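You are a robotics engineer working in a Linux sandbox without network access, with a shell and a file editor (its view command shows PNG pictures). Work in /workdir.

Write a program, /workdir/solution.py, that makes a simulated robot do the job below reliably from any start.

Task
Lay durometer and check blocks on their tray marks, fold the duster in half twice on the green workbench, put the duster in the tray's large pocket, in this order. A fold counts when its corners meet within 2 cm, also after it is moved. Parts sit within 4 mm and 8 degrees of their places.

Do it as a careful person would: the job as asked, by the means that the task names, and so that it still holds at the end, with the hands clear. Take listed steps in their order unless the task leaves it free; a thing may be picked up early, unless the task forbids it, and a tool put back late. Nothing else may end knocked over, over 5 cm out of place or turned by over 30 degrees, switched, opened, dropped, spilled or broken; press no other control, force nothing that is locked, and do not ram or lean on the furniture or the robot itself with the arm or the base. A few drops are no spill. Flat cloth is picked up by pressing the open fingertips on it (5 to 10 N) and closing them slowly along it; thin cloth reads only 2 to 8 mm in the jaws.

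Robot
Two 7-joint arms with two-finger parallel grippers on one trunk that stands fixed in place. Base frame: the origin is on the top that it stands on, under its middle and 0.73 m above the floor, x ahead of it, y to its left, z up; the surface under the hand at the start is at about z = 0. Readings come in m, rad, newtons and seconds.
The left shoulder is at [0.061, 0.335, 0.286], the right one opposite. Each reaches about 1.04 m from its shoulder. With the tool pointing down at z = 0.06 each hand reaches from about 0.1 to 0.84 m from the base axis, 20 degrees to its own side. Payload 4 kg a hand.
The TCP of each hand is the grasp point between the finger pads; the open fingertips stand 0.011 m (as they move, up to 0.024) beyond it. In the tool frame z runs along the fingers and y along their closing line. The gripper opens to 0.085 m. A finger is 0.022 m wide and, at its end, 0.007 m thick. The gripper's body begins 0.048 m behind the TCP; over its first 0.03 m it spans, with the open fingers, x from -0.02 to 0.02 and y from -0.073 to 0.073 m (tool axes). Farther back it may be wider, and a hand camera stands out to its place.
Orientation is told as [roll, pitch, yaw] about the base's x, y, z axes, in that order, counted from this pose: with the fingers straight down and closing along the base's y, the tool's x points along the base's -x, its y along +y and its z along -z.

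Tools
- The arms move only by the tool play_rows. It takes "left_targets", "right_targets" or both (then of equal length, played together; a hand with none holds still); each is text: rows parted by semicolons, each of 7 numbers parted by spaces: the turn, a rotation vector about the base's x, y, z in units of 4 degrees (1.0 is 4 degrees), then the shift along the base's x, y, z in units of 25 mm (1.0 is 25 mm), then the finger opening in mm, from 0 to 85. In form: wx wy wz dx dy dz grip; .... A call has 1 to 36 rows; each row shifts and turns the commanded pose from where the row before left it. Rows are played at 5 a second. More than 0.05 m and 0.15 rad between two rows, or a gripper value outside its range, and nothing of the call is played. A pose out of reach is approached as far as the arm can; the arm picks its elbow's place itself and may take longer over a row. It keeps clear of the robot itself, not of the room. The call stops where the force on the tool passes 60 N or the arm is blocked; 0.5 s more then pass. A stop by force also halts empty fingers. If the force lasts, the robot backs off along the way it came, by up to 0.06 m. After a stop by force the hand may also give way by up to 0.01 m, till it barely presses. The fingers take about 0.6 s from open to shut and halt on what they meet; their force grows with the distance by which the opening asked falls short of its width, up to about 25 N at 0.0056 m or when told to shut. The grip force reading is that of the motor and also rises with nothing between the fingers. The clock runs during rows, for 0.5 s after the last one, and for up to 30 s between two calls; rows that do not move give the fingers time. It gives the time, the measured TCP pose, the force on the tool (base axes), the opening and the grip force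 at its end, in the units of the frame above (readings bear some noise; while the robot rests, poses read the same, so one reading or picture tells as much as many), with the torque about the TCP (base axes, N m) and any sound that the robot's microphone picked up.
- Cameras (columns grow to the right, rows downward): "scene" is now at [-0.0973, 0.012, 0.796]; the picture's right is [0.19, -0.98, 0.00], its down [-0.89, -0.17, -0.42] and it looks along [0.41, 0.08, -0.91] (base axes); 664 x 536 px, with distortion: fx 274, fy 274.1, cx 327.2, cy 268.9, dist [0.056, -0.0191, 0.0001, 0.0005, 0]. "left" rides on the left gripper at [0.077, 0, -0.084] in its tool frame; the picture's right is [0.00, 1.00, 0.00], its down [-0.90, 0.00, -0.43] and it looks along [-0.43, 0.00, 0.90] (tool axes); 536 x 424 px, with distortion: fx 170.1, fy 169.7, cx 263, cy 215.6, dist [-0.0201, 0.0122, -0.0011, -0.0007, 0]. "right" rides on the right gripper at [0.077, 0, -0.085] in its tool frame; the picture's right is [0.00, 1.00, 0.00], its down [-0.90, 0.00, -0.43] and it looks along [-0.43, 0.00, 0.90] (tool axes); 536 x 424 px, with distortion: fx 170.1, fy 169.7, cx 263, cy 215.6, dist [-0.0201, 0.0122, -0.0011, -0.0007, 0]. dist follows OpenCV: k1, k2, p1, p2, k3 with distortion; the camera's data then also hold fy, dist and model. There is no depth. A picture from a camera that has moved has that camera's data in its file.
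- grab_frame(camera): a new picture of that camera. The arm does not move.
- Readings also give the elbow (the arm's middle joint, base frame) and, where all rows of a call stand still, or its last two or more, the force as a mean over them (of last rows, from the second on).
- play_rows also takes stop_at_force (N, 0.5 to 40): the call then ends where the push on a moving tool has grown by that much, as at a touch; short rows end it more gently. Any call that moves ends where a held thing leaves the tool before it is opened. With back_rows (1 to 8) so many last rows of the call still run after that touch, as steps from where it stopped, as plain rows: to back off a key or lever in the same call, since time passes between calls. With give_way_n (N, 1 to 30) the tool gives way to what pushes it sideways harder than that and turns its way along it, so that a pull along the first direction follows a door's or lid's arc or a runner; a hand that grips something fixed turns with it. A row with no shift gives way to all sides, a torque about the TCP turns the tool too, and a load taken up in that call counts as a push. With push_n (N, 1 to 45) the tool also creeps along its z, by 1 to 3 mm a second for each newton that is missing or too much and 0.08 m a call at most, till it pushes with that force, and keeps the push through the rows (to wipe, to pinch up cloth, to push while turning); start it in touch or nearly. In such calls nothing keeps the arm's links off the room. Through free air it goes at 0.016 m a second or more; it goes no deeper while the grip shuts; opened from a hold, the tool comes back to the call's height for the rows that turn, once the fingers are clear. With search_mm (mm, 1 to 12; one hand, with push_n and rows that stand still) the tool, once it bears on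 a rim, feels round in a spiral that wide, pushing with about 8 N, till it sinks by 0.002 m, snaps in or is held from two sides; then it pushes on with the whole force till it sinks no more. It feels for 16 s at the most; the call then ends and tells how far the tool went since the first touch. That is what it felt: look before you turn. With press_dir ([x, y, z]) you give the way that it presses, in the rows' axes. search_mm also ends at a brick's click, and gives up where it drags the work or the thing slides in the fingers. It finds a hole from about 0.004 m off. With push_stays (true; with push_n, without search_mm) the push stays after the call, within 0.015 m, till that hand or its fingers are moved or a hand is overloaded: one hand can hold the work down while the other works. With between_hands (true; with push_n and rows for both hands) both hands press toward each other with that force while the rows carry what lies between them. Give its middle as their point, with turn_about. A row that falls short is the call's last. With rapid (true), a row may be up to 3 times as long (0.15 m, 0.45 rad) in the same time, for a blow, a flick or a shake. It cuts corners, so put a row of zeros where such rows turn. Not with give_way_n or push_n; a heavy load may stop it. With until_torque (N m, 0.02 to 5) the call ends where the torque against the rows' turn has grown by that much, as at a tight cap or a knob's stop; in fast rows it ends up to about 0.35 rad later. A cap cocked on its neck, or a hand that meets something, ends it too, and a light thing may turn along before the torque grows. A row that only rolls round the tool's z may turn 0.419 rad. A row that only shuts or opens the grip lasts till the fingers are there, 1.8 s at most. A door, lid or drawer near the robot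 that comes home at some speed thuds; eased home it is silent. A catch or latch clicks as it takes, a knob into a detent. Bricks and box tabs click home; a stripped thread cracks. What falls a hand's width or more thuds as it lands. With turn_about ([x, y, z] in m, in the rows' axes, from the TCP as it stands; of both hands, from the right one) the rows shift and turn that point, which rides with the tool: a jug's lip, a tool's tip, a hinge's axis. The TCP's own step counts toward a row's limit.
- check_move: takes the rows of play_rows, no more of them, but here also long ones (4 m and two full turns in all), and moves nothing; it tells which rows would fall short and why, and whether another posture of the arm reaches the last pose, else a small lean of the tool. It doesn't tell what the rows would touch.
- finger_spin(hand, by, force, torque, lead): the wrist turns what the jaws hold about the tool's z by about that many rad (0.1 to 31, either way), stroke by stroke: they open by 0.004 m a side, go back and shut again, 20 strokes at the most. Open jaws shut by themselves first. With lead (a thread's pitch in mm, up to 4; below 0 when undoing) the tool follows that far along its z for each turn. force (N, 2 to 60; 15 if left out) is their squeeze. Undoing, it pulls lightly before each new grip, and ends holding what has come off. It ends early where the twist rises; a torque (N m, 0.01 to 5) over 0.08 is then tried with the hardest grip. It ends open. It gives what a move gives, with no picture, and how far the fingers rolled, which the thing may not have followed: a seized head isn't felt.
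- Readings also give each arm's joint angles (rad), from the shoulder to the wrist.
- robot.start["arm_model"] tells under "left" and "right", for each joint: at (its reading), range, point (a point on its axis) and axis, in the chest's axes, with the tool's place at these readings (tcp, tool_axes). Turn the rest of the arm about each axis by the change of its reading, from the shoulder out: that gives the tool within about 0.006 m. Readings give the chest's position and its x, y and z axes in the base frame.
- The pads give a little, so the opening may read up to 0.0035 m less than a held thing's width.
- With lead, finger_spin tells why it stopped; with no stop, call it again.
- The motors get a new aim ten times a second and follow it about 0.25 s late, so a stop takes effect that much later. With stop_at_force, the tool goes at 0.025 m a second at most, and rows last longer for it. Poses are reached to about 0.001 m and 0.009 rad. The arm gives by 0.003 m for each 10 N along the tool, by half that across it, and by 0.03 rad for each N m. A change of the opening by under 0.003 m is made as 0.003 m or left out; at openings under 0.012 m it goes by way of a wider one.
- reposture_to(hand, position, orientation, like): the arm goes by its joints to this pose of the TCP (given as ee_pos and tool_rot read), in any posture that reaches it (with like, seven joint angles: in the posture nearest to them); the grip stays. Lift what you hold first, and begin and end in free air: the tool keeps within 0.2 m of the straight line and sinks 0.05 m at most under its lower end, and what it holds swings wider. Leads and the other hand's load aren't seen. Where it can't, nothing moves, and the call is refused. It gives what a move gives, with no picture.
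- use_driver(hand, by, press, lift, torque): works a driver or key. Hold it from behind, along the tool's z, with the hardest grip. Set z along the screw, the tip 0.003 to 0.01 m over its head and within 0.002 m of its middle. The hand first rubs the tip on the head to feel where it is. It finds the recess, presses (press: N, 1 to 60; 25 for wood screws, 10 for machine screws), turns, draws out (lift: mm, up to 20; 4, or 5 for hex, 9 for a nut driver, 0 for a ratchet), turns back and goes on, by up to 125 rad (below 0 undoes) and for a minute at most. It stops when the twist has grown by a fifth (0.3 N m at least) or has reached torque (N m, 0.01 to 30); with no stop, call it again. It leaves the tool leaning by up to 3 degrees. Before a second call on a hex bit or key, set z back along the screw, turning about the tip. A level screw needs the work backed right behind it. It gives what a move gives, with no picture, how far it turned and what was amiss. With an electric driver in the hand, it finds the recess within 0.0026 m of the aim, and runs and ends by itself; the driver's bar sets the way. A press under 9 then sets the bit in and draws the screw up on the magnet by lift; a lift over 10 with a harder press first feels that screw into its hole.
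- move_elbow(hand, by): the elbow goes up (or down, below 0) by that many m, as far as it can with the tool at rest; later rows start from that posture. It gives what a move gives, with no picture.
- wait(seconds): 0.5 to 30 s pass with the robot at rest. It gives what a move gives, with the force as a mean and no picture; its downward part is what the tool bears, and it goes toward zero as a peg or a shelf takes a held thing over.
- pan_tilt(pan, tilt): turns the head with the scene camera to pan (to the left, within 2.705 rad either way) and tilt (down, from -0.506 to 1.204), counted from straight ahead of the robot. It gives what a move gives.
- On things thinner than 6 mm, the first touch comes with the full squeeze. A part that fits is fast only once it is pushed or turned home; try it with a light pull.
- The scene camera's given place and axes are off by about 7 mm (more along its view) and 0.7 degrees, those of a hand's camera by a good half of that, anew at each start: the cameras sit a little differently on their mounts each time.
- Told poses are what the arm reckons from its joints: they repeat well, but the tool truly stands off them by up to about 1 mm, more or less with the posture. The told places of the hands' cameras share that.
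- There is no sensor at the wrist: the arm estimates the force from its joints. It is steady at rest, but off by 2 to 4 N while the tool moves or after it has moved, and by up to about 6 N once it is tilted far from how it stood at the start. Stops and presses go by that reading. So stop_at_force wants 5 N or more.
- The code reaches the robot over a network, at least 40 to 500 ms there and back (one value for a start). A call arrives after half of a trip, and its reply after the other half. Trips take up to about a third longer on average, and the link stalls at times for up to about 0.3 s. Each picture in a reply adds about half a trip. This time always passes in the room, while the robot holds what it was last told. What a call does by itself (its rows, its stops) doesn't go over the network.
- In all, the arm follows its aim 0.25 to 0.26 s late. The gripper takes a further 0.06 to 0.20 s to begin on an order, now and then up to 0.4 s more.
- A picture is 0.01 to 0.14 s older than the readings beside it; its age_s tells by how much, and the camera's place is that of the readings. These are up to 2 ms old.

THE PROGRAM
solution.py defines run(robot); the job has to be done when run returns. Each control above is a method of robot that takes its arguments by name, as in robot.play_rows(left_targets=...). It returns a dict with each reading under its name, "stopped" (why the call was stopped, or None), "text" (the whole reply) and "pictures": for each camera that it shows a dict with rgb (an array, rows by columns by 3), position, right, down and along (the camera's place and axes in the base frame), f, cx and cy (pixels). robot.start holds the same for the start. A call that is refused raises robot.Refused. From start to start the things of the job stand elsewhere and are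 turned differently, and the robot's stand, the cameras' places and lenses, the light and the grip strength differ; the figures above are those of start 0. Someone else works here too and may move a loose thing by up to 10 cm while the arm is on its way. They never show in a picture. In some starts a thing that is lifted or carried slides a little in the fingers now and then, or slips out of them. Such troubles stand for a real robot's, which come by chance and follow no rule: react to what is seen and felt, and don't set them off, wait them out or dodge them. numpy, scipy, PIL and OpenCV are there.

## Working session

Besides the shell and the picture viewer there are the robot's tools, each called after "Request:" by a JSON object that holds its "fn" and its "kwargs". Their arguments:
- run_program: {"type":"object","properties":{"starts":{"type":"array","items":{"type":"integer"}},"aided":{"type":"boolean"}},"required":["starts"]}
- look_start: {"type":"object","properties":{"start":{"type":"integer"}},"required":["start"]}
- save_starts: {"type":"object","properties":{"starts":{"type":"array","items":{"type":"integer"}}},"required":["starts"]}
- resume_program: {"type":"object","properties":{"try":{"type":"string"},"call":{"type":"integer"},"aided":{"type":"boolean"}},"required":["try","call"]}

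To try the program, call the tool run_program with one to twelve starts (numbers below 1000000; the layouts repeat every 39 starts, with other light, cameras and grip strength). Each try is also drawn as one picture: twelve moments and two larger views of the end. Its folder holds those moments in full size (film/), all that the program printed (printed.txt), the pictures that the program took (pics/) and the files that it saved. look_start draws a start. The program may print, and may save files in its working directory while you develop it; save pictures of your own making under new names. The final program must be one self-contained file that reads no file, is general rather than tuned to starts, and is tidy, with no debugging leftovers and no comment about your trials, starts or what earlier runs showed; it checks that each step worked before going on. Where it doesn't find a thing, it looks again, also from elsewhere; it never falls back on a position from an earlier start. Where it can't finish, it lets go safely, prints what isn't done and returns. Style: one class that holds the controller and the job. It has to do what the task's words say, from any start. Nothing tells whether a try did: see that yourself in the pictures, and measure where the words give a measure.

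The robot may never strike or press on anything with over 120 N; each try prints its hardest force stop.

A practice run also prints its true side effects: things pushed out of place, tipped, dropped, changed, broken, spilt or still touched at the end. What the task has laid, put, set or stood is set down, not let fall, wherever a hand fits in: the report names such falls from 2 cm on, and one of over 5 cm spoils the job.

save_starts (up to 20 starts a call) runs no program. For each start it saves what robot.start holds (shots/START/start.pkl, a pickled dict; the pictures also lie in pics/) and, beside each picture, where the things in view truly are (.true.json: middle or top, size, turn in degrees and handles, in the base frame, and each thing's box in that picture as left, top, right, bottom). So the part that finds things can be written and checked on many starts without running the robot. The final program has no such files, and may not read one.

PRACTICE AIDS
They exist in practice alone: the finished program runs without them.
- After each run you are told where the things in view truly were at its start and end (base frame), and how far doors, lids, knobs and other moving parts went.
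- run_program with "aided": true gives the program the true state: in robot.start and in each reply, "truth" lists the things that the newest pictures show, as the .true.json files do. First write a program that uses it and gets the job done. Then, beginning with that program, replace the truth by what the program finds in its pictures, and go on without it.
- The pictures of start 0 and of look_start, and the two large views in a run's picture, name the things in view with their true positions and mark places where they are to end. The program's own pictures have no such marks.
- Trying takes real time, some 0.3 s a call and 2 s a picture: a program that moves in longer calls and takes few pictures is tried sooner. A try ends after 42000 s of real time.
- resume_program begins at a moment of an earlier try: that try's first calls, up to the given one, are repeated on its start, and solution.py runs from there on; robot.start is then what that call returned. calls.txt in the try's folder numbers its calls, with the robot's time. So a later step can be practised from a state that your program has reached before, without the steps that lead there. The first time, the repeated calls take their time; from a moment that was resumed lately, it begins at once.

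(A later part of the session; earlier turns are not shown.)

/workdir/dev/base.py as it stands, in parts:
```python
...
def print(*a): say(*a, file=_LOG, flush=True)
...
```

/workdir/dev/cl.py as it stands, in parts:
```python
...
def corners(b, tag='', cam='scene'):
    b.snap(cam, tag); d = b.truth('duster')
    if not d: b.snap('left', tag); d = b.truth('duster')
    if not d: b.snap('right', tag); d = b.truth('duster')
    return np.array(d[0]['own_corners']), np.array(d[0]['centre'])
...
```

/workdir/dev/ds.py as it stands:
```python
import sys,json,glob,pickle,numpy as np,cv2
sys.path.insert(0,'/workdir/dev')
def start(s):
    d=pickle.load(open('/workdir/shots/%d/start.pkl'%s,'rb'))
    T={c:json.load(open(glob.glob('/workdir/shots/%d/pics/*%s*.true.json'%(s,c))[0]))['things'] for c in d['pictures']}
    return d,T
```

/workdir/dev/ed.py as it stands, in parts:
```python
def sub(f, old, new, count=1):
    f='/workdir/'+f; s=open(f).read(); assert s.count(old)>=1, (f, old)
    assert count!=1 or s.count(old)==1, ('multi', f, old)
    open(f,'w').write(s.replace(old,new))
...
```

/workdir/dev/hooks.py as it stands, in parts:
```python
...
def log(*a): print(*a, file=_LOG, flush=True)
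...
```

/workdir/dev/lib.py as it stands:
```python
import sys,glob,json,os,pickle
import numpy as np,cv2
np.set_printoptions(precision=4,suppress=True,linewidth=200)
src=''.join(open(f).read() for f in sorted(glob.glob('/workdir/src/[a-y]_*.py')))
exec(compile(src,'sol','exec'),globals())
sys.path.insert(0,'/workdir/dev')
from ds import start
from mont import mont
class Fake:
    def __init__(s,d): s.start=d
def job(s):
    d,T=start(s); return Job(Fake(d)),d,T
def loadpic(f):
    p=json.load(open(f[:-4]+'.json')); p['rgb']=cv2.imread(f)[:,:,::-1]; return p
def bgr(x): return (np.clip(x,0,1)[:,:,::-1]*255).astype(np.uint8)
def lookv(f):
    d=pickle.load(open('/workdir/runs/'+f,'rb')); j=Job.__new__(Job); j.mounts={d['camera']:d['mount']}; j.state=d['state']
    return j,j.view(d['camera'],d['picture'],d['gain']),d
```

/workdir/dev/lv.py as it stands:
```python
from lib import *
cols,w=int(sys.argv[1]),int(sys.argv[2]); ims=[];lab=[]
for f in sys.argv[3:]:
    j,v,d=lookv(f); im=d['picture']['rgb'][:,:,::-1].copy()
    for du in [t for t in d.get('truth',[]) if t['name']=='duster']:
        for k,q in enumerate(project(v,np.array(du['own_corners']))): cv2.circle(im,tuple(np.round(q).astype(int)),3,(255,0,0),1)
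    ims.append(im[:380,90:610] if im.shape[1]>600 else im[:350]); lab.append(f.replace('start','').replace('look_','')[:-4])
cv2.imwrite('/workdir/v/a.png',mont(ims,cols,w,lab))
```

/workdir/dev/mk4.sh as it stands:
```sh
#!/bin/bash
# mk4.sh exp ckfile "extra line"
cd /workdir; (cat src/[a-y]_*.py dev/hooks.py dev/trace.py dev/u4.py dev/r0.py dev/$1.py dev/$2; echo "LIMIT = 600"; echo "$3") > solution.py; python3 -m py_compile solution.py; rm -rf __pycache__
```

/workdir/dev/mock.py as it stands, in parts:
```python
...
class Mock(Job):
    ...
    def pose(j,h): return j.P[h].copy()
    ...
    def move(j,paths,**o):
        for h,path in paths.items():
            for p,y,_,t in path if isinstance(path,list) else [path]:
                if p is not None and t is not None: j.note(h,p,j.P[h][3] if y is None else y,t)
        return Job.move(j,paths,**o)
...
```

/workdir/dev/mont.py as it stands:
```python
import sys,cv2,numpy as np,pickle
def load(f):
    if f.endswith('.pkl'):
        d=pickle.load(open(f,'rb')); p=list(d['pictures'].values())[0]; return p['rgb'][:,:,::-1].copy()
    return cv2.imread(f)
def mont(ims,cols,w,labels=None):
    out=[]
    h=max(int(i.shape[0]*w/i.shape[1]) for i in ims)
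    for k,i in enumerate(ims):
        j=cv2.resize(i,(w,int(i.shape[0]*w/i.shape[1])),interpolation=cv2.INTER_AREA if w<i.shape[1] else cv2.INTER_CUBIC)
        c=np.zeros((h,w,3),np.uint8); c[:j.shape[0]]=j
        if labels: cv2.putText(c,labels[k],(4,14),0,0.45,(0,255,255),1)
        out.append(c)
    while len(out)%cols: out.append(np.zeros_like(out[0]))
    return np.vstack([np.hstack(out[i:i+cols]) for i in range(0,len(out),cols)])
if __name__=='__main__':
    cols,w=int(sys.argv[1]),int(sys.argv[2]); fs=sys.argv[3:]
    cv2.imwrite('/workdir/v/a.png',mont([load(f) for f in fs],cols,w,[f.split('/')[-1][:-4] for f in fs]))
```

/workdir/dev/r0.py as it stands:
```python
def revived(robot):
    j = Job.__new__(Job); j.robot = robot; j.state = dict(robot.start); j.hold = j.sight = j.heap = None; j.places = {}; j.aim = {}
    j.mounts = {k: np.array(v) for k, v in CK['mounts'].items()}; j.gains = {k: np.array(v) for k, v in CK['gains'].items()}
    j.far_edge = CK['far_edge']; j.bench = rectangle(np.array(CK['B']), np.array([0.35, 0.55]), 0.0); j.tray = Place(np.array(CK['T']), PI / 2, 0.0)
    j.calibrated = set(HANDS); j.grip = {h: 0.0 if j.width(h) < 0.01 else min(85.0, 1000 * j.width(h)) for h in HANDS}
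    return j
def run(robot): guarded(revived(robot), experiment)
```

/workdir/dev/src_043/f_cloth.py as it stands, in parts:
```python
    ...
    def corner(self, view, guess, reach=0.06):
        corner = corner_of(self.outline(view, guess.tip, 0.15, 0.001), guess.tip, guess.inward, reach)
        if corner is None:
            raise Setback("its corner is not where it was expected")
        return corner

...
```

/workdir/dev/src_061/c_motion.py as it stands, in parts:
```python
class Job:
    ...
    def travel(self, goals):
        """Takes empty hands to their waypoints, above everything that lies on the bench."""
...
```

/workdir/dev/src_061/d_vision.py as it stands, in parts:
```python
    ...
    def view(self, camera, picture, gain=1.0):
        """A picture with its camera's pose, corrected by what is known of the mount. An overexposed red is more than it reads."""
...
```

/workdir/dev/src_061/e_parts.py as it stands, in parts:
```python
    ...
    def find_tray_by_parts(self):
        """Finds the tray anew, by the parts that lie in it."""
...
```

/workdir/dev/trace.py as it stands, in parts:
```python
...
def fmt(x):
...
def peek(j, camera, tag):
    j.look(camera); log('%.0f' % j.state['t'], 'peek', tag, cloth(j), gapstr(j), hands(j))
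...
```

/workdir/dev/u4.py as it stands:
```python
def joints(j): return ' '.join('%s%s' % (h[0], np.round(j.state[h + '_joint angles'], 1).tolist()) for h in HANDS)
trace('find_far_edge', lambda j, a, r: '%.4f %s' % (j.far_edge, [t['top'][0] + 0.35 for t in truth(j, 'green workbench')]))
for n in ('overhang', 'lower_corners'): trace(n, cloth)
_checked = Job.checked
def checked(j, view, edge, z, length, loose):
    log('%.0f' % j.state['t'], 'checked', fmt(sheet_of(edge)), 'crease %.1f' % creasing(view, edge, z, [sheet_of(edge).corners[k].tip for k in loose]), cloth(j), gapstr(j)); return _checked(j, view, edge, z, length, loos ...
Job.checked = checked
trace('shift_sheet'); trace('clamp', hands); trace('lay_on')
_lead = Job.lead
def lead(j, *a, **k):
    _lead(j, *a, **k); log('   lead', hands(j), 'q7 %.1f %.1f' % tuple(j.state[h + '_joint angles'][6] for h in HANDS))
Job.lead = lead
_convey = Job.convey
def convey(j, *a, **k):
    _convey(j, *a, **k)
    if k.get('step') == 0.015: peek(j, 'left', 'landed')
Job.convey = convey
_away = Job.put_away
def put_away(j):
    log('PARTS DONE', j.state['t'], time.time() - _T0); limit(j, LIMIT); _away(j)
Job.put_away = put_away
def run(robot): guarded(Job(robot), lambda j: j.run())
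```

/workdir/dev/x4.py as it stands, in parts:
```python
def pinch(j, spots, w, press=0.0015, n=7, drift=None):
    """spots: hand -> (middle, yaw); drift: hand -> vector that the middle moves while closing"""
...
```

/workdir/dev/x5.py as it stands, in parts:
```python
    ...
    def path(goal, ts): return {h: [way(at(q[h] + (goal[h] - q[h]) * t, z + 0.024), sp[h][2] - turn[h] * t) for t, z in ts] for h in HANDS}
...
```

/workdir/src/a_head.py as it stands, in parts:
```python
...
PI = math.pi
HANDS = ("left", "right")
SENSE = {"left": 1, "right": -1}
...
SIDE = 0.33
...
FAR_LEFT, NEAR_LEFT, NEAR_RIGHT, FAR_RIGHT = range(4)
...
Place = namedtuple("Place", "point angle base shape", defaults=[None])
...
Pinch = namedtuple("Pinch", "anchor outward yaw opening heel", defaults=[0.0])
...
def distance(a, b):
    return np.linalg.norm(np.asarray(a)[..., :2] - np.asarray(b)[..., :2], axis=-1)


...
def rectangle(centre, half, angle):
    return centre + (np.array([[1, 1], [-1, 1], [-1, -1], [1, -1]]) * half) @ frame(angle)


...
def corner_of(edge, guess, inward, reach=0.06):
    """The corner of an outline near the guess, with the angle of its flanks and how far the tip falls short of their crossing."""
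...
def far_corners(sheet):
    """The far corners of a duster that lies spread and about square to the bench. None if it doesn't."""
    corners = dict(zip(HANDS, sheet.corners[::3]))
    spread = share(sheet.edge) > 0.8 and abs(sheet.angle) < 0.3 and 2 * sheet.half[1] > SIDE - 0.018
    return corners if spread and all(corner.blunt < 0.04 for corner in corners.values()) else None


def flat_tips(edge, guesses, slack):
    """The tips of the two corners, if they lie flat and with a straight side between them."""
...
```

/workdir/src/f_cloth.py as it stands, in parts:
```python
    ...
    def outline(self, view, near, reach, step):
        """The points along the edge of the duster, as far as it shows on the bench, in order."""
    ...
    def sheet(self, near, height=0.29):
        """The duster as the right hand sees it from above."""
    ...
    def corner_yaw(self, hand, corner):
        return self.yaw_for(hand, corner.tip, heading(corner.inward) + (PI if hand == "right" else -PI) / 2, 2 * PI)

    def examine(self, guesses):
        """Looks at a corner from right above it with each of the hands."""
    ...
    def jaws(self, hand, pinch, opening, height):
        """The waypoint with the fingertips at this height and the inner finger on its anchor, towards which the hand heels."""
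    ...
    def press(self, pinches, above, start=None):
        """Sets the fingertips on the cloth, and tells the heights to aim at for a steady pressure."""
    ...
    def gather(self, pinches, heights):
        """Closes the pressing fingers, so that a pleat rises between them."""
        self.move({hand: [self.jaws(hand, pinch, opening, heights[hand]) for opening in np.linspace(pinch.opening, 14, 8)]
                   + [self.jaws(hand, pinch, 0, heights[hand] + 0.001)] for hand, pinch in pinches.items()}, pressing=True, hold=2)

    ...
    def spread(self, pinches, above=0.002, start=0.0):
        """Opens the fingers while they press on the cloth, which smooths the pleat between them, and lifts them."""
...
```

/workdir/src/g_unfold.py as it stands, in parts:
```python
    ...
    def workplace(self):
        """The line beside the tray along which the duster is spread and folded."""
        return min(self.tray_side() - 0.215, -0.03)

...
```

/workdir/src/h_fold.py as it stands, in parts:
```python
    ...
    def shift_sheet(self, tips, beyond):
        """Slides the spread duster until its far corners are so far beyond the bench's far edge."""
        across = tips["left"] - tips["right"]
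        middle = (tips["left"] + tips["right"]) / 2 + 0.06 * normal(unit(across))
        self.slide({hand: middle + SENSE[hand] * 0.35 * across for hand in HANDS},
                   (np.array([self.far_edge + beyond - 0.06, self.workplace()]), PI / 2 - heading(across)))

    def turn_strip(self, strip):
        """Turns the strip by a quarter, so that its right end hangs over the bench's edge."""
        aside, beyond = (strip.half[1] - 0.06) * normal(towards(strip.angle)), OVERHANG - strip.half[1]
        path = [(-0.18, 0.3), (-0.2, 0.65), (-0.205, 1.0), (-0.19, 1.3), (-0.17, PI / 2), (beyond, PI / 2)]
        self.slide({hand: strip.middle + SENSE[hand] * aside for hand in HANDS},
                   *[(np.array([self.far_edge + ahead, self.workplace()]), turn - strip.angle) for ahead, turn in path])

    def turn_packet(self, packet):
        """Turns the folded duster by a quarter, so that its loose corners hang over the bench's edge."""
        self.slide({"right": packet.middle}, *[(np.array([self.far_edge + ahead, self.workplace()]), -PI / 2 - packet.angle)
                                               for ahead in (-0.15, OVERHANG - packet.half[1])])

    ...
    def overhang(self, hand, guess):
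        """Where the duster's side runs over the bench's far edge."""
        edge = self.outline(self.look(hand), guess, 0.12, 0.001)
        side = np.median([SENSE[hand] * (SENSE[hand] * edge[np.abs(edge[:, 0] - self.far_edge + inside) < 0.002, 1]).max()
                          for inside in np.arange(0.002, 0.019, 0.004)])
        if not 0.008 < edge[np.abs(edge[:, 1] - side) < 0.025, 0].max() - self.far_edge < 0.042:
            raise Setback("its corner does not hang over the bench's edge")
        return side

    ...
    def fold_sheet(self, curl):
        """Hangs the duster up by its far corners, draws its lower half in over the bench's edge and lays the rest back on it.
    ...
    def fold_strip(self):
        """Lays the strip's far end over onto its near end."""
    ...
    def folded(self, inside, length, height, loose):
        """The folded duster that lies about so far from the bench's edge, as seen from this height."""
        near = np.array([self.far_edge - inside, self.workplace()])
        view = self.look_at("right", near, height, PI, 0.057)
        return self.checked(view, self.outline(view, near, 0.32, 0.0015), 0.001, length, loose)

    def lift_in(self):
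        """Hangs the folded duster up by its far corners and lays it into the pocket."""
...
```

```bash
cd /workdir/dev; cat ../runs/063_start1022/log.txt | cut -c1-260
```

```text
521 sheet [[0.32, -0.03]] -> S((292 -43) (275 329) a-3 b(16 10 43 8) E0.81) view1 (421 -208 3) (422 98 24) (173 62 21) (201 -125 6) open 0.8 top 0.029 gaps  max 0
far {l:C(439 113 in-138 a90 b16) r:C(420 -215 in132 a90 b8)} None ['C(422 111 in-137 a99 b11)', 'C(417 -208 in131 a94 b5)']
524 examine [{l:C(439 113 in-138 a90 b16) r:C(420 -215 in132 a90 b8)}] -> {l:C(420 107 in-138 a106 b12) r:C(418 -208 in130 a95 b5)} view3 (421 -208 3) (422 98 24) (173 62 21) (201 -125 6) open 0.8 top 0.029
531 spread [{l:Pi(374 66 y2.30 w85) r:Pi(378 -161 y3.85 w85)} 0.0400 14.0000] -> None l(405 95 72) w85.1 F[2, 0, -1] r(405 -194 71) w85.1 F[1, 0, -2]
531 smooth [{l:C(439 113 in-138 a90 b16) r:C(420 -215 in132 a90 b8)} 0.0620 14.0000 85.0000 0.0350] -> None l(405 95 72) w85.1 F[2, 0, -1] r(405 -194 71) w85.1 F[1, 0, -2]
536 sheet [[0.292, -0.043]] -> S((322 -13) (278 329) a-4 b(6 0 48 8) E0.82) view5 (452 -179 3) (463 132 24) (161 144 1) (233 -90 4) open 0.81 top 0.027 gaps  max 0
far {l:C(473 141 in-139 a90 b6) r:C(447 -187 in131 a90 b8)} {l:[0.466, 0.141] r:[0.447, -0.178]} ['C(466 141 in-139 a96 b7)', 'C(447 -178 in133 a93 b4)']
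539 examine [{l:C(473 141 in-139 a90 b6) r:C(447 -187 in131 a90 b8)}] -> {l:C(461 138 in-139 a106 b8) r:C(449 -179 in132 a93 b5)} view7 (452 -179 3) (463 132 24) (161 144 1) (233 -90 4) open 0.81 top 0.027
544 gather [{l:Pi(419 101 y2.29 w52) r:Pi(412 -137 y3.87 w52)} {l:-0.0012 r:-0.0011}] -> None l(421 102 25) w2.0 F[4, 2, 5] r(412 -138 25) w2.0 F[1, -2, 1]
561 sheet [[0.319, -0.03]] -> S((300 -31) (328 325) a-0 b(7 46 31 15) E0.94) view8 (165 -155 29) (185 86 11) (462 131 6) (456 -186 3) open 0.92 top 0.029 gaps  max 0
far {l:C(465 131 in-135 a90 b7) r:C(463 -194 in135 a90 b15)} None ['C(457 130 in-131 a99 b2)', 'C(452 -184 in132 a91 b15)']
564 examine [{l:C(465 131 in-135 a90 b7) r:C(463 -194 in135 a90 b15)}] -> {l:C(459 130 in-133 a98 b1) r:C(454 -185 in133 a104 b8)} view10 (165 -155 29) (185 86 11) (462 131 6) (456 -186 3) open 0.92 top 0.029
572 spread [{l:Pi(417 85 y2.39 w85) r:Pi(412 -139 y3.88 w85)} 0.0400 14.0000] -> None l(445 116 72) w85.1 F[0, 0, -1] r(441 -171 71) w84.8 F[1, 0, -3]
572 smooth [{l:C(465 131 in-135 a90 b7) r:C(463 -194 in135 a90 b15)} 0.0620 14.0000 85.0000 0.0350] -> None l(445 116 72) w85.1 F[0, 0, -1] r(441 -171 71) w84.8 F[1, 0, -3]
574 sheet [[0.3, -0.031]] -> S((301 -31) (328 326) a0 b(5 48 30 7) E0.95) view11 (164 -158 30) (185 86 11) (463 133 5) (460 -193 7) open 0.93 top 0.03 gaps  max 0
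far {l:C(465 132 in-135 a90 b5) r:C(466 -194 in135 a90 b7)} {l:[0.458, 0.132] r:[0.458, -0.192]} ['C(458 132 in-131 a98 b2)', 'C(458 -192 in137 a86 b9)']
578 examine [{l:C(465 132 in-135 a90 b5) r:C(466 -194 in135 a90 b7)}] -> {l:C(461 132 in-132 a95 b2) r:C(459 -191 in136 a94 b3)} view13 (164 -158 30) (185 86 11) (463 133 5) (460 -193 7) open 0.93 top 0.03
583 spread [{l:Pi(434 103 y2.40 w58) r:Pi(430 -163 y3.95 w58)} 0.0400 31.0000] -> None l(455 125 76) w58.7 F[1, 2, -1] r(452 -185 77) w58.1 F[1, 0, -2]
583 smooth [{l:C(465 132 in-135 a90 b5) r:C(466 -194 in135 a90 b7)} 0.0400 31.0000 58.0000 0.0000] -> None l(455 125 76) w58.7 F[1, 2, -1] r(452 -185 77) w58.1 F[1, 0, -2]
586 sheet [[0.301, -0.031]] -> S((299 -31) (327 326) a-0 b(2 48 31 6) E0.95) view14 (164 -158 31) (185 86 11) (466 136 3) (462 -193 4) open 0.93 top 0.031 gaps  max 0
far {l:C(463 132 in-135 a90 b2) r:C(463 -194 in135 a90 b6)} {l:[0.46, 0.133] r:[0.457, -0.191]} ['C(460 133 in-133 a95 b3)', 'C(457 -191 in136 a89 b6)']
done 585.8 347.4868063926697
```

```bash
cd /workdir/dev; ls ../runs/063_start1022/film; sed -n 254,275p ../runs/063_start1022/calls.txt | tr '\n' ';'; cat > r5.py <<'EOF'
_play = Job.play
def experiment(j):
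    s = j.sheet(np.array([0.32, j.workplace()]))
    far = j.examine(dict(zip(HANDS, s.corners[::3])))
    pinches = {hand: Pinch(corner.tip + DEPTH * corner.inward, -corner.inward, j.corner_yaw(hand, corner), 85.0, HEEL) for hand, corner in far.items()}
    log(fmt(pinches))
    heights = j.press(pinches, 0.04, 14.0); log(fmt(heights)); peek(j, 'left', 'pressed')
    for ops in ((20, 26, 32), (38, 44, 50), (56, 62, 68), (74, 80, 85)):
        j.move({hand: [j.jaws(hand, pinch, o, heights[hand]) for o in ops] for hand, pinch in pinches.items()}, pressing=True)
        peek(j, 'left', str(ops)); log('    torque', j.state['left_wrist_torque'], j.state['right_wrist_torque'], j.pose('left')[4:].round(3), j.aim['left'][4:].round(3))
    j.move({hand: [j.jaws(hand, pinch, pinch.opening, height) for height in (0.012, 0.06)] for hand, pinch in pinches.items()})
    peek(j, 'left', 'lifted')
EOF
./mk4.sh r5 ck1022.txt "DEPTH, HEEL = 0.062, 0.035"
```

```text
00_515s.png
01_515s.png
02_544s.png
03_544s.png
04_544s.png
05_544s.png
06_575s.png
07_575s.png
08_575s.png
09_575s.png
10_586s.png
11_586s.png
254 521.3 s play_rows;255 521.4 s grab_frame;256 524.3 s play_rows;257 524.4 s grab_frame;258 524.6 s grab_frame;259 526.6 s play_rows;260 530.0 s play_rows;261 531.2 s play_rows;262 534.1 s play_rows;263 534.2 s grab_frame;264 536.2 s play_rows;265 536.3 s grab_frame;266 539.0 s play_rows;267 539.0 s grab_frame;268 539.2 s grab_frame;269 541.2 s play_rows;270 544.0 s play_rows;271 548.3 s play_rows;272 553.5 s play_rows;273 555.4 s play_rows;274 561.0 s play_rows;275 561.1 s grab_frame;
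```

Request:
{"fn": "resume_program", "kwargs": {"try": "061_start1022", "call": 253, "aided": true}}

```text
start 1022: the program ran to its end; ended at 534 s after 17 calls; force stops 0; side effects: none; picture: runs/064_start1022/film.png
truly, at the start (base frame, m): dial durometer middle [0.414, -0.071, 0.012], turned -19.0 degrees; check block middle [0.142, -0.119, 0.01], turned -116.0 degrees; check block middle [0.343, -0.361, 0.01], turned -8.0 degrees; check block middle [0.326, -0.256, 0.01], turned 65.0 degrees; duster middle [0.306, 0.076, 0.019], its own corners [[0.373, 0.022, 0.011], [0.369, 0.17, 0.022], [0.337, 0.142, 0.01], [0.275, -0.035, 0.001]], 27% lying open; green workbench top [0.17, 0.133, 0.0], turned 90.0 degrees; tray's large pocket top [0.267, 0.395, 0.008], turned 90.0 degrees; wooden kit tray middle [0.31, 0.395, 0.015], turned 90.0 degrees
truly, at the end (base frame, m): dial durometer middle [0.417, 0.339, 0.023], turned 89.0 degrees; check block middle [0.416, 0.415, 0.021], turned 90.0 degrees; check block middle [0.417, 0.454, 0.021], turned 90.0 degrees; check block middle [0.416, 0.49, 0.021], turned 90.0 degrees; duster middle [0.295, -0.022, 0.003], its own corners [[0.437, -0.192, 0.003], [0.452, 0.122, 0.023], [0.147, 0.13, 0.001], [0.219, -0.104, 0.005]], 81% lying open; green workbench top [0.17, 0.133, 0.0], turned 90.0 degrees; tray's large pocket top [0.267, 0.395, 0.008], turned 90.0 degrees; wooden kit tray middle [0.31, 0.395, 0.015], turned 90.0 degrees
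```

```bash
cd /workdir/dev; cat ../runs/064_start1022/log.txt | cut -c1-260; python3 lv.py 3 536 064_start1022/look_00{4,5,6,7,8,9}.pkl
```

```text
521 sheet [[0.32, -0.03]] -> S((292 -43) (275 329) a-3 b(16 10 43 8) E0.81) view1 (421 -208 3) (422 98 24) (173 62 21) (201 -125 6) open 0.8 top 0.029 gaps  max 0
524 examine [{l:C(439 113 in-138 a90 b16) r:C(420 -215 in132 a90 b8)}] -> {l:C(421 107 in-138 a105 b12) r:C(418 -208 in130 a95 b6)} view3 (421 -208 3) (422 98 24) (173 62 21) (201 -125 6) open 0.8 top 0.029
{l:Pi(374 66 y2.30 w85) r:Pi(378 -160 y3.84 w85)}
{l:-0.0017 r:-0.0016}
527 peek pressed view4 (421 -209 4) (421 97 25) (173 62 21) (201 -125 6) open 0.8 top 0.029  gaps  max 0 l(379 69 26) w13.9 F[1, -1, 6] r(383 -165 26) w14.5 F[0, 1, 6]
528 peek (20, 26, 32) view5 (421 -209 3) (421 97 25) (173 62 21) (202 -125 6) open 0.79 top 0.029  gaps  max 0 l(386 75 25) w32.7 F[-2, -3, 4] r(388 -170 25) w32.0 F[-1, 2, 6]
    torque [0.22, -0.09, 0.0] [-0.04, 0.13, 0.13] [ 0.017 -0.023] [ 0.023 -0.026]
529 peek (38, 44, 50) view6 (422 -208 3) (429 105 19) (173 62 21) (202 -125 6) open 0.79 top 0.029  gaps  max 0 l(392 81 22) w50.5 F[-2, -2, 5] r(394 -178 23) w50.5 F[-1, 2, 6]
    torque [0.03, -0.12, 0.0] [-0.07, 0.3, 0.22] [ 0.016 -0.021] [ 0.023 -0.026]
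531 peek (56, 62, 68) view7 (422 -207 2) (444 115 9) (170 64 25) (203 -124 6) open 0.81 top 0.029  gaps  max 0 l(399 88 18) w68.3 F[2, 0, 4] r(401 -184 18) w69.6 F[-1, 1, 6]
    torque [-0.11, 0.37, 0.11] [0.11, 0.18, 0.02] [ 0.019 -0.021] [ 0.023 -0.026]
532 peek (74, 80, 85) view8 (427 -203 2) (457 125 9) (135 120 12) (209 -112 5) open 0.82 top 0.027  gaps  max 0 l(405 92 13) w85.1 F[-1, -3, 6] r(406 -191 13) w85.1 F[-2, 2, 5]
    torque [-0.1, 0.18, -0.07] [0.11, 0.27, 0.04] [ 0.018 -0.024] [ 0.023 -0.026]
534 peek lifted view9 (437 -192 3) (454 123 22) (147 130 1) (219 -104 5) open 0.81 top 0.026  gaps  max 0 l(406 95 72) w85.1 F[1, 0, 0] r(405 -194 70) w85.1 F[1, -1, -2]
done 533.7 82.58233213424683
```

View /workdir/v/a.png

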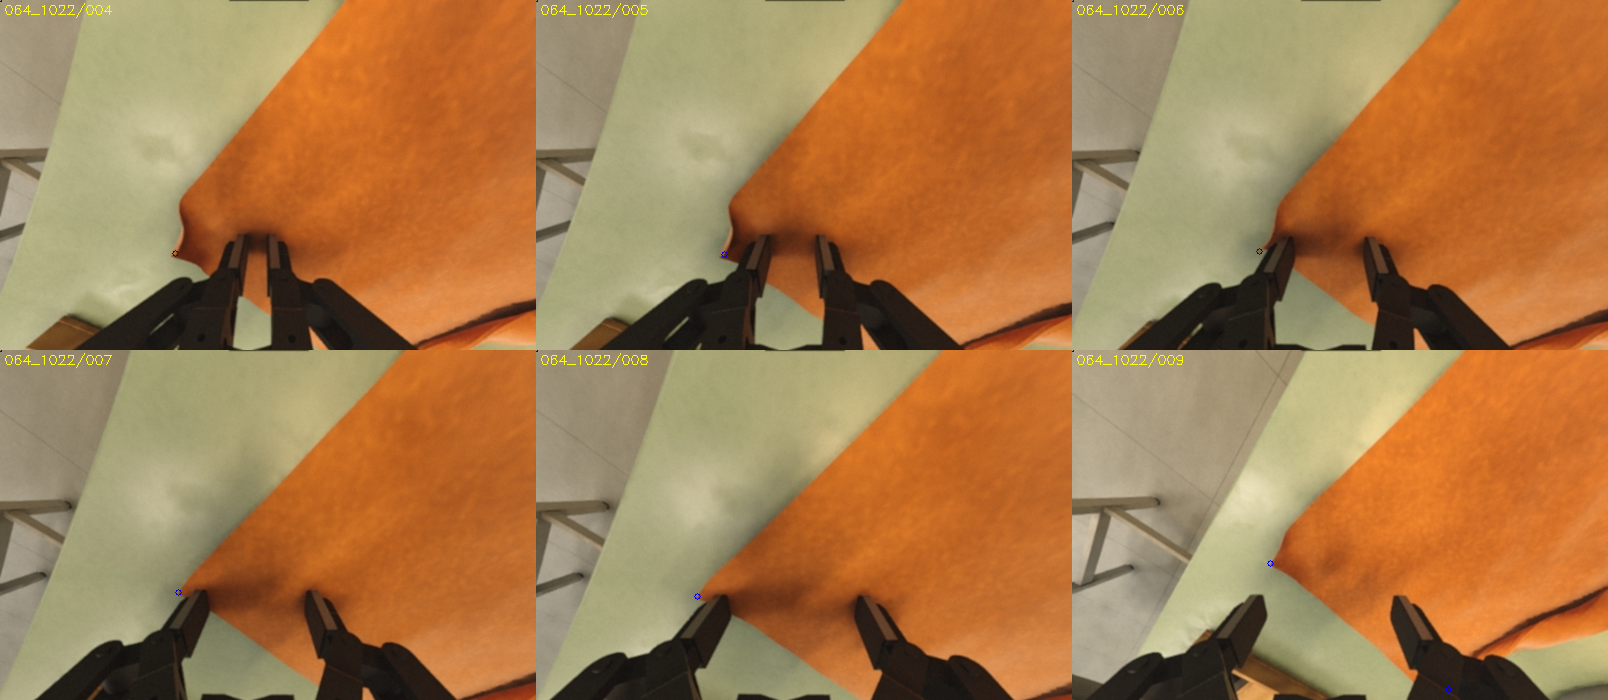

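```bash
cd /workdir/dev; python3 - <<'EOF'
from ed import *
sub(H,"edge[np.abs(edge[:, 1] - side) < 0.025, 0].max()","edge[np.abs(edge[:, 1] - side) < 0.035, 0].max()")
EOF
cat > r6.py <<'EOF'
_clamp2 = Job.clamp
def clamp2(j, *a):
    r = _clamp2(j, *a); peek(j, 'left', 'clamped'); return r
Job.clamp = clamp2
def experiment(j):
    s = j.sheet(np.array([0.32, j.workplace()]))
    j.shift_sheet({hand: c.tip for hand, c in far_corners(s).items()}, 0.0195)
    j.fold_sheet(0.012)
    j.turn_strip(j.folded(0.12, SIDE, 0.2, [FAR_LEFT, FAR_RIGHT]))
    j.fold_strip()
    j.find_tray_by_parts()
    j.turn_packet(j.folded(0.22, SIDE / 2, 0.15, [NEAR_LEFT]))
    j.lift_in()
EOF
sed -n '/def find_tray_by_parts/,/^$/p' ../src/e_parts.py; ./mk4.sh r6 ck1022.txt ""
```

```text
    def find_tray_by_parts(self):
        """Finds the tray anew, by the parts that lie in it."""
        point = self.in_tray(MARKS["yellow"])
        view = self.look_at("left", point, 0.13, self.yaw_for("left", point, self.tray.angle + PI / 2))
        places = {name: self.part(view, name, Place(self.in_tray(MARKS[name]), 0.0, RECESS_FLOOR))
                  for name in ("durometer", "blue")}
        if all(places.values()):
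            row = places["blue"].point - places["durometer"].point
            if abs(np.linalg.norm(row) - distance(MARKS["blue"], MARKS["durometer"])) < 0.006:
                self.note_mark("blue", Place(places["blue"].point, heading(row), RECESS_FLOOR))
```

Request:
{"fn": "resume_program", "kwargs": {"try": "061_start1022", "call": 253, "aided": true}}

```text
start 1022: the program ran to its end; ended at 558 s after 21 calls; force stops 0; side effects: none; picture: runs/065_start1022/film.png
truly, at the start (base frame, m): dial durometer middle [0.414, -0.071, 0.012], turned -19.0 degrees; check block middle [0.142, -0.119, 0.01], turned -116.0 degrees; check block middle [0.343, -0.361, 0.01], turned -8.0 degrees; check block middle [0.326, -0.256, 0.01], turned 65.0 degrees; duster middle [0.306, 0.076, 0.019], its own corners [[0.373, 0.022, 0.011], [0.369, 0.17, 0.022], [0.337, 0.142, 0.01], [0.275, -0.035, 0.001]], 27% lying open; green workbench top [0.17, 0.133, 0.0], turned 90.0 degrees; tray's large pocket top [0.267, 0.395, 0.008], turned 90.0 degrees; wooden kit tray middle [0.31, 0.395, 0.015], turned 90.0 degrees
truly, at the end (base frame, m): dial durometer middle [0.417, 0.339, 0.023], turned 89.0 degrees; check block middle [0.416, 0.415, 0.021], turned 90.0 degrees; check block middle [0.417, 0.454, 0.021], turned 90.0 degrees; check block middle [0.416, 0.49, 0.021], turned 90.0 degrees; duster middle [0.39, -0.024, 0.002], its own corners [[0.467, -0.181, 0.006], [0.441, 0.125, 0.016], [0.47, 0.138, 0.004], [0.464, -0.184, 0.006]], 50% lying open; green workbench top [0.17, 0.133, 0.0], turned 90.0 degrees; tray's large pocket top [0.267, 0.395, 0.008], turned 90.0 degrees; wooden kit tray middle [0.31, 0.395, 0.015], turned 90.0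 degrees
                         ~~~~~~~~^^^^^^^^^^^^^^^^^^^^^^^^^^^^^^^^^
  File "solution.py", line 1630, in checked
    raise Setback("its corners do not meet")
<run_path>.Setback: its corners do not meet
```

```bash
cd /workdir/dev; cat ../runs/065_start1022/log.txt | grep -v "  lead" | cut -c1-280
```

```text
521 sheet [[0.32, -0.03]] -> S((292 -43) (275 329) a-3 b(16 10 43 8) E0.81) view1 (421 -208 3) (422 98 24) (173 62 21) (201 -125 6) open 0.8 top 0.029 gaps  max 0
529 shift_sheet [{l:[0.439, 0.113] r:[0.42, -0.215]} 0.0195] -> None 
531 overhang [left [0.52, 0.135]] -> 0.1300 view2 (536 -187 -7) (530 119 21) (221 111 1) (312 -117 6) open 0.81 top 0.026
531 overhang [right [0.52, -0.195]] -> -0.1930 view3 (536 -187 -7) (530 119 21) (221 111 1) (312 -117 6) open 0.81 top 0.026
537 clamp [0.3300 [0.0050 0.0020]] -> [-0.0315 0.2720] l(537 127 13) w1.7 F[1, -2, 1] r(538 -190 12) w1.7 F[-1, -1, -3]
537 peek clamped view4 (530 -189 11) (514 117 6) (223 106 1) (320 -119 5) open 0.79 top 0.026  gaps  max 0 l(537 127 13) w1.7 F[1, -2, 1] r(538 -190 12) w1.7 F[-1, -1, -3]
548 lower_corners [[-0.0315 0.2720] -0.0400 1 0.0120] -> {l:[0.467, 0.137] r:[0.464, -0.181]} view6 (384 -189 93) (372 120 81) (465 134 7) (462 -179 1) open 0.53 top 0.093
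551 peek landed view7 (454 -173 26) (444 121 17) (469 137 7) (464 -184 8) open 0.5 top 0.028  gaps 21(25 16 -10) 30(10 -11 -18) max 31 l(467 129 27) w1.7 F[-1, 0, -1] r(464 -174 28) w1.7 F[-1, -2, -2]
554 lay_on [[-0.0315 0.2720] {l:[0.467, 0.137] r:[0.464, -0.181]} 0.0020 0.0100 [0.8000 0.0000 0.1000] 16.0000] -> None 
554 fold_sheet [0.0120] -> None 
557 checked S((387 -24) (164 336) a-1 b(8 1 1 9) E0.51) crease 17.5 view8 (467 -181 6) (441 125 16) (470 138 4) (464 -184 6) open 0.5 top 0.017  gaps 21(29 13 -12) 30(-3 -3 0) max 33
Traceback (most recent call last):
  File "solution.py", line 1768, in guarded
    try: f(j)
         ~^^^
  File "solution.py", line 1827, in experiment
    j.turn_strip(j.folded(0.12, SIDE, 0.2, [FAR_LEFT, FAR_RIGHT]))
                 ~~~~~~~~^^^^^^^^^^^^^^^^^^^^^^^^^^^^^^^^^^^^^^^^
  File "solution.py", line 1637, in folded
    return self.checked(view, self.outline(view, near, 0.32, 0.0015), 0.001, length, loose)
           ~~~~~~~~~~~~^^^^^^^^^^^^^^^^^^^^^^^^^^^^^^^^^^^^^^^^^^^^^^^^^^^^^^^^^^^^^^^^^^^^
  File "solution.py", line 1795, in checked
    log('%.0f' % j.state['t'], 'checked', fmt(sheet_of(edge)), 'crease %.1f' % creasing(view, edge, z, [sheet_of(edge).corners[k].tip for k in loose]), cloth(j), gapstr(j)); return _checked(j, view, edge, z, length, loose)
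                                                                                                                                                                                     ~~~~~~~~^^^^^^^^^^^^^^^^^^^^^^^^^^^^^^^^^
  File "solution.py", line 1630, in checked
    raise Setback("its corners do not meet")
<run_path>.Setback: its corners do not meet

done 557.4 235.18861985206604
```

```bash
cd /workdir/dev; cat > r7.py <<'EOF'
def report(s):
    far = far_corners(s); log('far', fmt(far), fmt(far and flat_tips(s.edge, far, 1)), [fmt(corner_of(s.edge, c.tip, c.inward)) for c in s.corners[::3]]); return dict(zip(HANDS, s.corners[::3]))
def iron(j, corners):
    level = {hand: Pinch(c.tip + DEPTH * c.inward, -c.inward, j.corner_yaw(hand, c), OPEN) for hand, c in corners.items()}
    heeled = {hand: p._replace(heel=HEEL) for hand, p in level.items()}
    j.travel({hand: j.jaws(hand, p, 14.0, 0.05) for hand, p in heeled.items()})
    heights = j.press(heeled, 0.03, 14.0); peek(j, 'left', 'pressed')
    j.move({hand: [j.jaws(hand, p, o, heights[hand]) for o in np.linspace(14, OPEN, 6)] for hand, p in heeled.items()}, pressing=True); peek(j, 'left', 'opened')
    j.move({hand: [j.jaws(hand, p._replace(heel=h), OPEN, heights[hand]) for h in (HEEL * 2 / 3, HEEL / 3, 0.0)] for hand, p in level.items()}, pressing=True, hold=1); peek(j, 'left', 'level')
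    j.gather(level, heights); peek(j, 'left', 'gathered')
    j.spread({hand: p._replace(opening=OPEN + 4) for hand, p in level.items()}); peek(j, 'left', 'lifted')
def experiment(j):
    s = j.sheet(np.array([0.32, j.workplace()]))
    iron(j, report(s)); s = j.sheet(s.middle); report(s)
EOF
./mk4.sh r7 ck1022.txt "DEPTH, OPEN, HEEL = 0.056, 44.0, 0.16"
```

```text
(no output)
```

Request:
{"fn": "resume_program", "kwargs": {"try": "061_start1022", "call": 253, "aided": true}}

```text
start 1022: the program ran to its end; ended at 547 s after 22 calls; force stops 0; side effects: hk cloth is still touched; picture: runs/066_start1022/film.png
truly, at the start (base frame, m): dial durometer middle [0.414, -0.071, 0.012], turned -19.0 degrees; check block middle [0.142, -0.119, 0.01], turned -116.0 degrees; check block middle [0.343, -0.361, 0.01], turned -8.0 degrees; check block middle [0.326, -0.256, 0.01], turned 65.0 degrees; duster middle [0.306, 0.076, 0.019], its own corners [[0.373, 0.022, 0.011], [0.369, 0.17, 0.022], [0.337, 0.142, 0.01], [0.275, -0.035, 0.001]], 27% lying open; green workbench top [0.17, 0.133, 0.0], turned 90.0 degrees; tray's large pocket top [0.267, 0.395, 0.008], turned 90.0 degrees; wooden kit tray middle [0.31, 0.395, 0.015], turned 90.0 degrees
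truly, at the end (base frame, m): dial durometer middle [0.417, 0.339, 0.023], turned 89.0 degrees; check block middle [0.416, 0.49, 0.021], turned 90.0 degrees; duster middle [0.431, 0.339, 0.056], its own corners [[0.523, 0.431, -0.06], [0.423, 0.48, 0.212], [0.261, 0.366, 0.009], [0.455, 0.246, 0.01]], 48% lying open; green workbench top [0.17, 0.133, 0.0], turned 90.0 degrees; tray's large pocket top [0.267, 0.395, 0.008], turned 90.0 degrees; wooden kit tray middle [0.31, 0.395, 0.015], turned 90.0 degrees
```

```bash
cd /workdir/dev; cat ../runs/066_start1022/log.txt | cut -c1-260; python3 lv.py 3 536 066_start1022/look_00{2,3,4,5,6,7}.pkl
```

```text
521 sheet [[0.32, -0.03]] -> S((292 -43) (275 329) a-3 b(16 10 43 8) E0.81) view1 (421 -208 3) (422 98 24) (173 62 21) (201 -125 6) open 0.8 top 0.029 gaps  max 0
far {l:C(439 113 in-138 a90 b16) r:C(420 -215 in132 a90 b8)} None ['C(422 111 in-137 a99 b11)', 'C(417 -208 in131 a94 b5)']
526 peek pressed view2 (421 -208 3) (420 96 25) (173 62 21) (201 -125 6) open 0.8 top 0.029  gaps  max 0 l(400 78 27) w13.9 F[1, -1, 4] r(385 -175 27) w14.5 F[0, 0, 6]
528 peek opened view3 (422 -209 4) (449 114 19) (167 80 33) (205 -116 5) open 0.8 top 0.033  gaps  max 0 l(411 88 24) w44.9 F[0, -2, 3] r(395 -185 26) w45.2 F[-1, 3, 6]
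530 peek level view4 (422 -210 0) (452 116 10) (167 80 34) (206 -116 5) open 0.8 top 0.034  gaps  max 0 l(415 91 22) w45.2 F[1, -1, 6] r(398 -189 23) w45.2 F[-1, 1, 9]
533 gather [{l:Pi(397 76 y2.30 w44) r:Pi(383 -173 y3.87 w44)} {l:-0.0021 r:-0.0019}] -> None l(399 77 25) w1.7 F[3, 1, 7] r(384 -172 25) w1.7 F[2, -1, 7]
533 peek gathered view5 (393 -177 0) (425 90 7) (167 75 33) (210 -118 5) open 0.74 top 0.033  gaps  max 0 l(399 77 25) w1.7 F[3, 1, 7] r(384 -172 25) w1.7 F[2, -1, 7]
  SHORT t 537.9 stopped in row 3 (right hand): the held thing left the tool; the commanded pose is now the measured one []
    left miss [-0.001  0.002 -0.009 -0.003  0.005 -0.002] aim [ 0.415  0.092  0.081  2.298  0.    -0.   ] [0.756, 0.606, 0.239, 1.906, -0.215, 0.656, 0.459]
    right miss [-0.001 -0.002 -0.011 -0.003 -0.006 -0.015] aim [ 0.399 -0.191  0.081  3.869  0.    -0.   ] [-0.122, 0.644, -0.724, 2.096, 0.733, 0.658, -0.384]
539 spread [{l:Pi(397 76 y2.30 w48) r:Pi(383 -173 y3.87 w48)}] -> None l(415 92 81) w48.8 F[1, 2, 0] r(398 -191 81) w47.5 F[1, 0, -3]
539 peek lifted view6 (441 -195 4) (450 114 73) (148 129 1) (220 -106 5) open 0.78 top 0.073  gaps  max 0 l(415 92 81) w48.8 F[1, 2, 0] r(398 -191 81) w47.5 F[1, 0, -3]
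547 sheet [[0.292, -0.043]] -> S((474 297) (201 114) a52 b(7 5 29 56) E0.13) view9 (523 431 -60) (423 480 212) (261 366 9) (455 246 10) open 0.48 top 0.212 gaps  max 0
far None None ['C(486 433 in-76 a29 b13)', 'C(525 360 in-160 a152 b27)']
done 547.1 205.77085304260254
```

View /workdir/v/a.png

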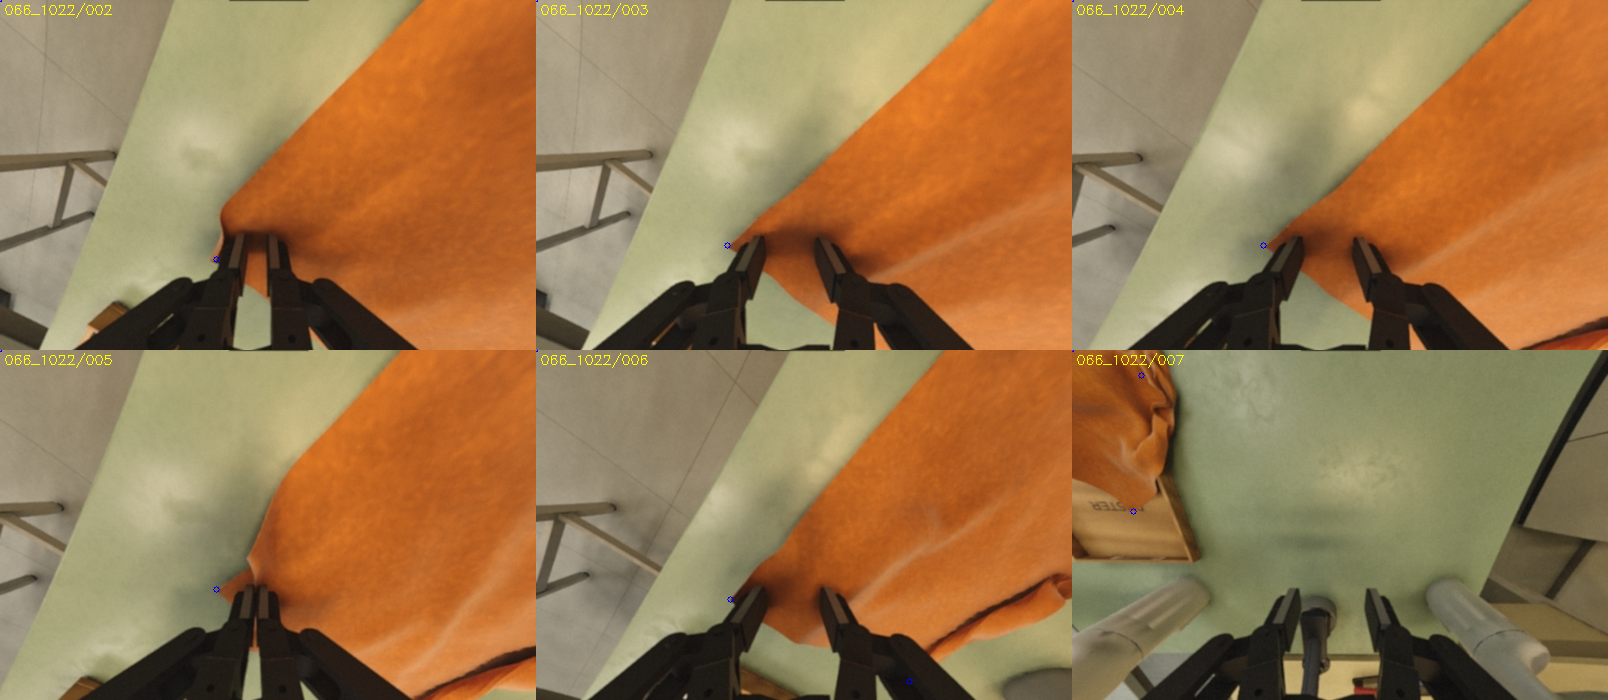

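```bash
cd /workdir/dev; cat > t88.py <<'EOF'
# corner shortness in the overhang views, against truth
from lib import *
import re
for run in sorted(glob.glob('/workdir/runs/05[2-9]_start*')+glob.glob('/workdir/runs/06[05]_start*')):
    if not os.path.exists(run+'/log.txt'): continue
    L=open(run+'/log.txt').read()
    for m in re.finditer(r'overhang \[(\w+) \[(\S+), (\S+)\]\] -> (\S+) view(\d+)',L):
        hand,guess,k=m[1],np.array([float(m[2]),float(m[3])]),int(m[5])
        f=run+'/look_%03d.pkl'%k
        d=pickle.load(open(f,'rb'))
        B=[t for t in d['truth'] if t['name']=='green workbench']; D=[t for t in d['truth'] if t['name']=='duster']
        if not D or not B or D[0]['lies_open']<.7: continue
        j=Job.__new__(Job); j.mounts={hand:d['mount']}; j.bench=rectangle(np.array(B[0]['top'][:2]),np.array([.35,.55]),0.); j.tray=Place(np.array([3,3.]),PI/2,0.)
        v=j.view(hand,d['picture'],d['gain']); fe=B[0]['top'][0]+.35; side=float(m[4])
        e=j.outline(v,guess,.12,.001); ins=SENSE[hand]*(side-e[:,1])
        prof=[round(1000*(e[(ins<b)&(ins>a),0].max()-fe)) for a,b in ((-.01,.008),(.008,.016),(.016,.024),(.024,.04),(.04,.07))]
        C=np.array(D[0]['own_corners']); c=C[distance(C,guess).argmin()]
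        print(run[-12:],k,hand[0],'true over %.0f in %.0f z %.0f'%(1000*(c[0]-fe),1000*SENSE[hand]*(side-c[1]),1000*c[2]),prof)
EOF
python3 t88.py
```

```text
053_start114 82 l true over 27 in 0 z -6 [30, 30, 29, 27, 28]
053_start114 83 r true over 18 in 4 z -20 [26, 25, 25, 28, 28]
/053_start43 50 l true over 11 in 1 z -21 [18, 19, 22, 25, 27]
/053_start43 51 r true over 19 in 0 z -16 [25, 24, 24, 24, 23]
/053_start58 59 l true over 23 in -1 z -20 [30, 28, 28, 28, 27]
/053_start58 60 r true over 8 in 2 z -29 [23, 27, 27, 25, 27]
/053_start86 61 l true over 18 in 4 z -20 [26, 26, 26, 25, 25]
/053_start86 62 r true over 13 in -1 z -22 [20, 19, 19, 25, 26]
/053_start86 76 l true over 22 in 5 z -17 [28, 28, 27, 25, 25]
/053_start86 77 r true over 19 in 1 z -14 [24, 23, 22, 22, 21]
054_start120 58 l true over 5 in 7 z -29 [17, 18, 19, 27, 28]
054_start120 59 r true over 6 in 7 z -27 [15, 14, 14, 18, 26]
054_start120 60 l true over 4 in 5 z -30 [17, 17, 20, 27, 27]
054_start120 61 r true over 1 in 7 z -31 [13, 14, 15, 20, 28]
054_start120 66 l true over 1 in 3 z -27 [16, 17, 17, 22, 23]
054_start120 67 r true over 8 in 7 z -25 [16, 15, 14, 17, 26]
054_start127 65 l true over 12 in 4 z -27 [24, 26, 26, 24, 25]
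054_start127 66 r true over 9 in 10 z -27 [17, 18, 15, 22, 23]
054_start141 50 l true over 23 in -1 z -14 [29, 29, 29, 29, 28]
054_start141 51 r true over 24 in -1 z -13 [28, 28, 27, 26, 27]
054_start141 101 l true over 16 in 8 z -21 [23, 23, 19, 29, 29]
054_start141 102 r true over 17 in 2 z -19 [24, 24, 24, 27, 27]
054_start154 55 l true over 25 in -2 z -10 [28, 28, 28, 28, 28]
054_start154 56 r true over 22 in 11 z -13 [22, 26, 25, 24, 25]
/054_start20 66 l true over 20 in 0 z -12 [25, 25, 24, 24, 24]
/054_start20 67 r true over 22 in -3 z -2 [24, 24, 24, 24, 25]
/054_start33 55 l true over 30 in 4 z -20 [27, 24, 18, 24, 24]
/054_start33 56 r true over 15 in 4 z -18 [22, 22, 22, 23, 21]
/054_start33 77 l true over 10 in 2 z -26 [22, 24, 25, 25, 23]
/054_start33 78 r true over 26 in 10 z -6 [21, 28, 28, 27, 29]
057_start120 1 l true over 15 in 5 z -15 [22, 22, 23, 27, 28]
057_start120 2 r true over 13 in 6 z -16 [19, 19, 17, 20, 27]
058_start120 1 l true over 15 in 4 z -18 [23, 23, 24, 28, 29]
058_start120 2 r true over 12 in 5 z -19 [19, 18, 16, 21, 28]
059_start120 1 l true over 10 in 4 z -25 [22, 21, 22, 26, 27]
059_start120 2 r true over 9 in 6 z -24 [18, 17, 15, 20, 27]
060_start120 1 l true over 12 in 3 z -9 [19, 19, 19, 22, 24]
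060_start120 2 r true over 11 in 6 z -10 [15, 15, 14, 16, 20]
65_start1022 2 l true over 10 in 11 z 21 [-1, 3, 12, 20, 21]
65_start1022 3 r true over 16 in 6 z -7 [18, 19, 18, 19, 22]
```

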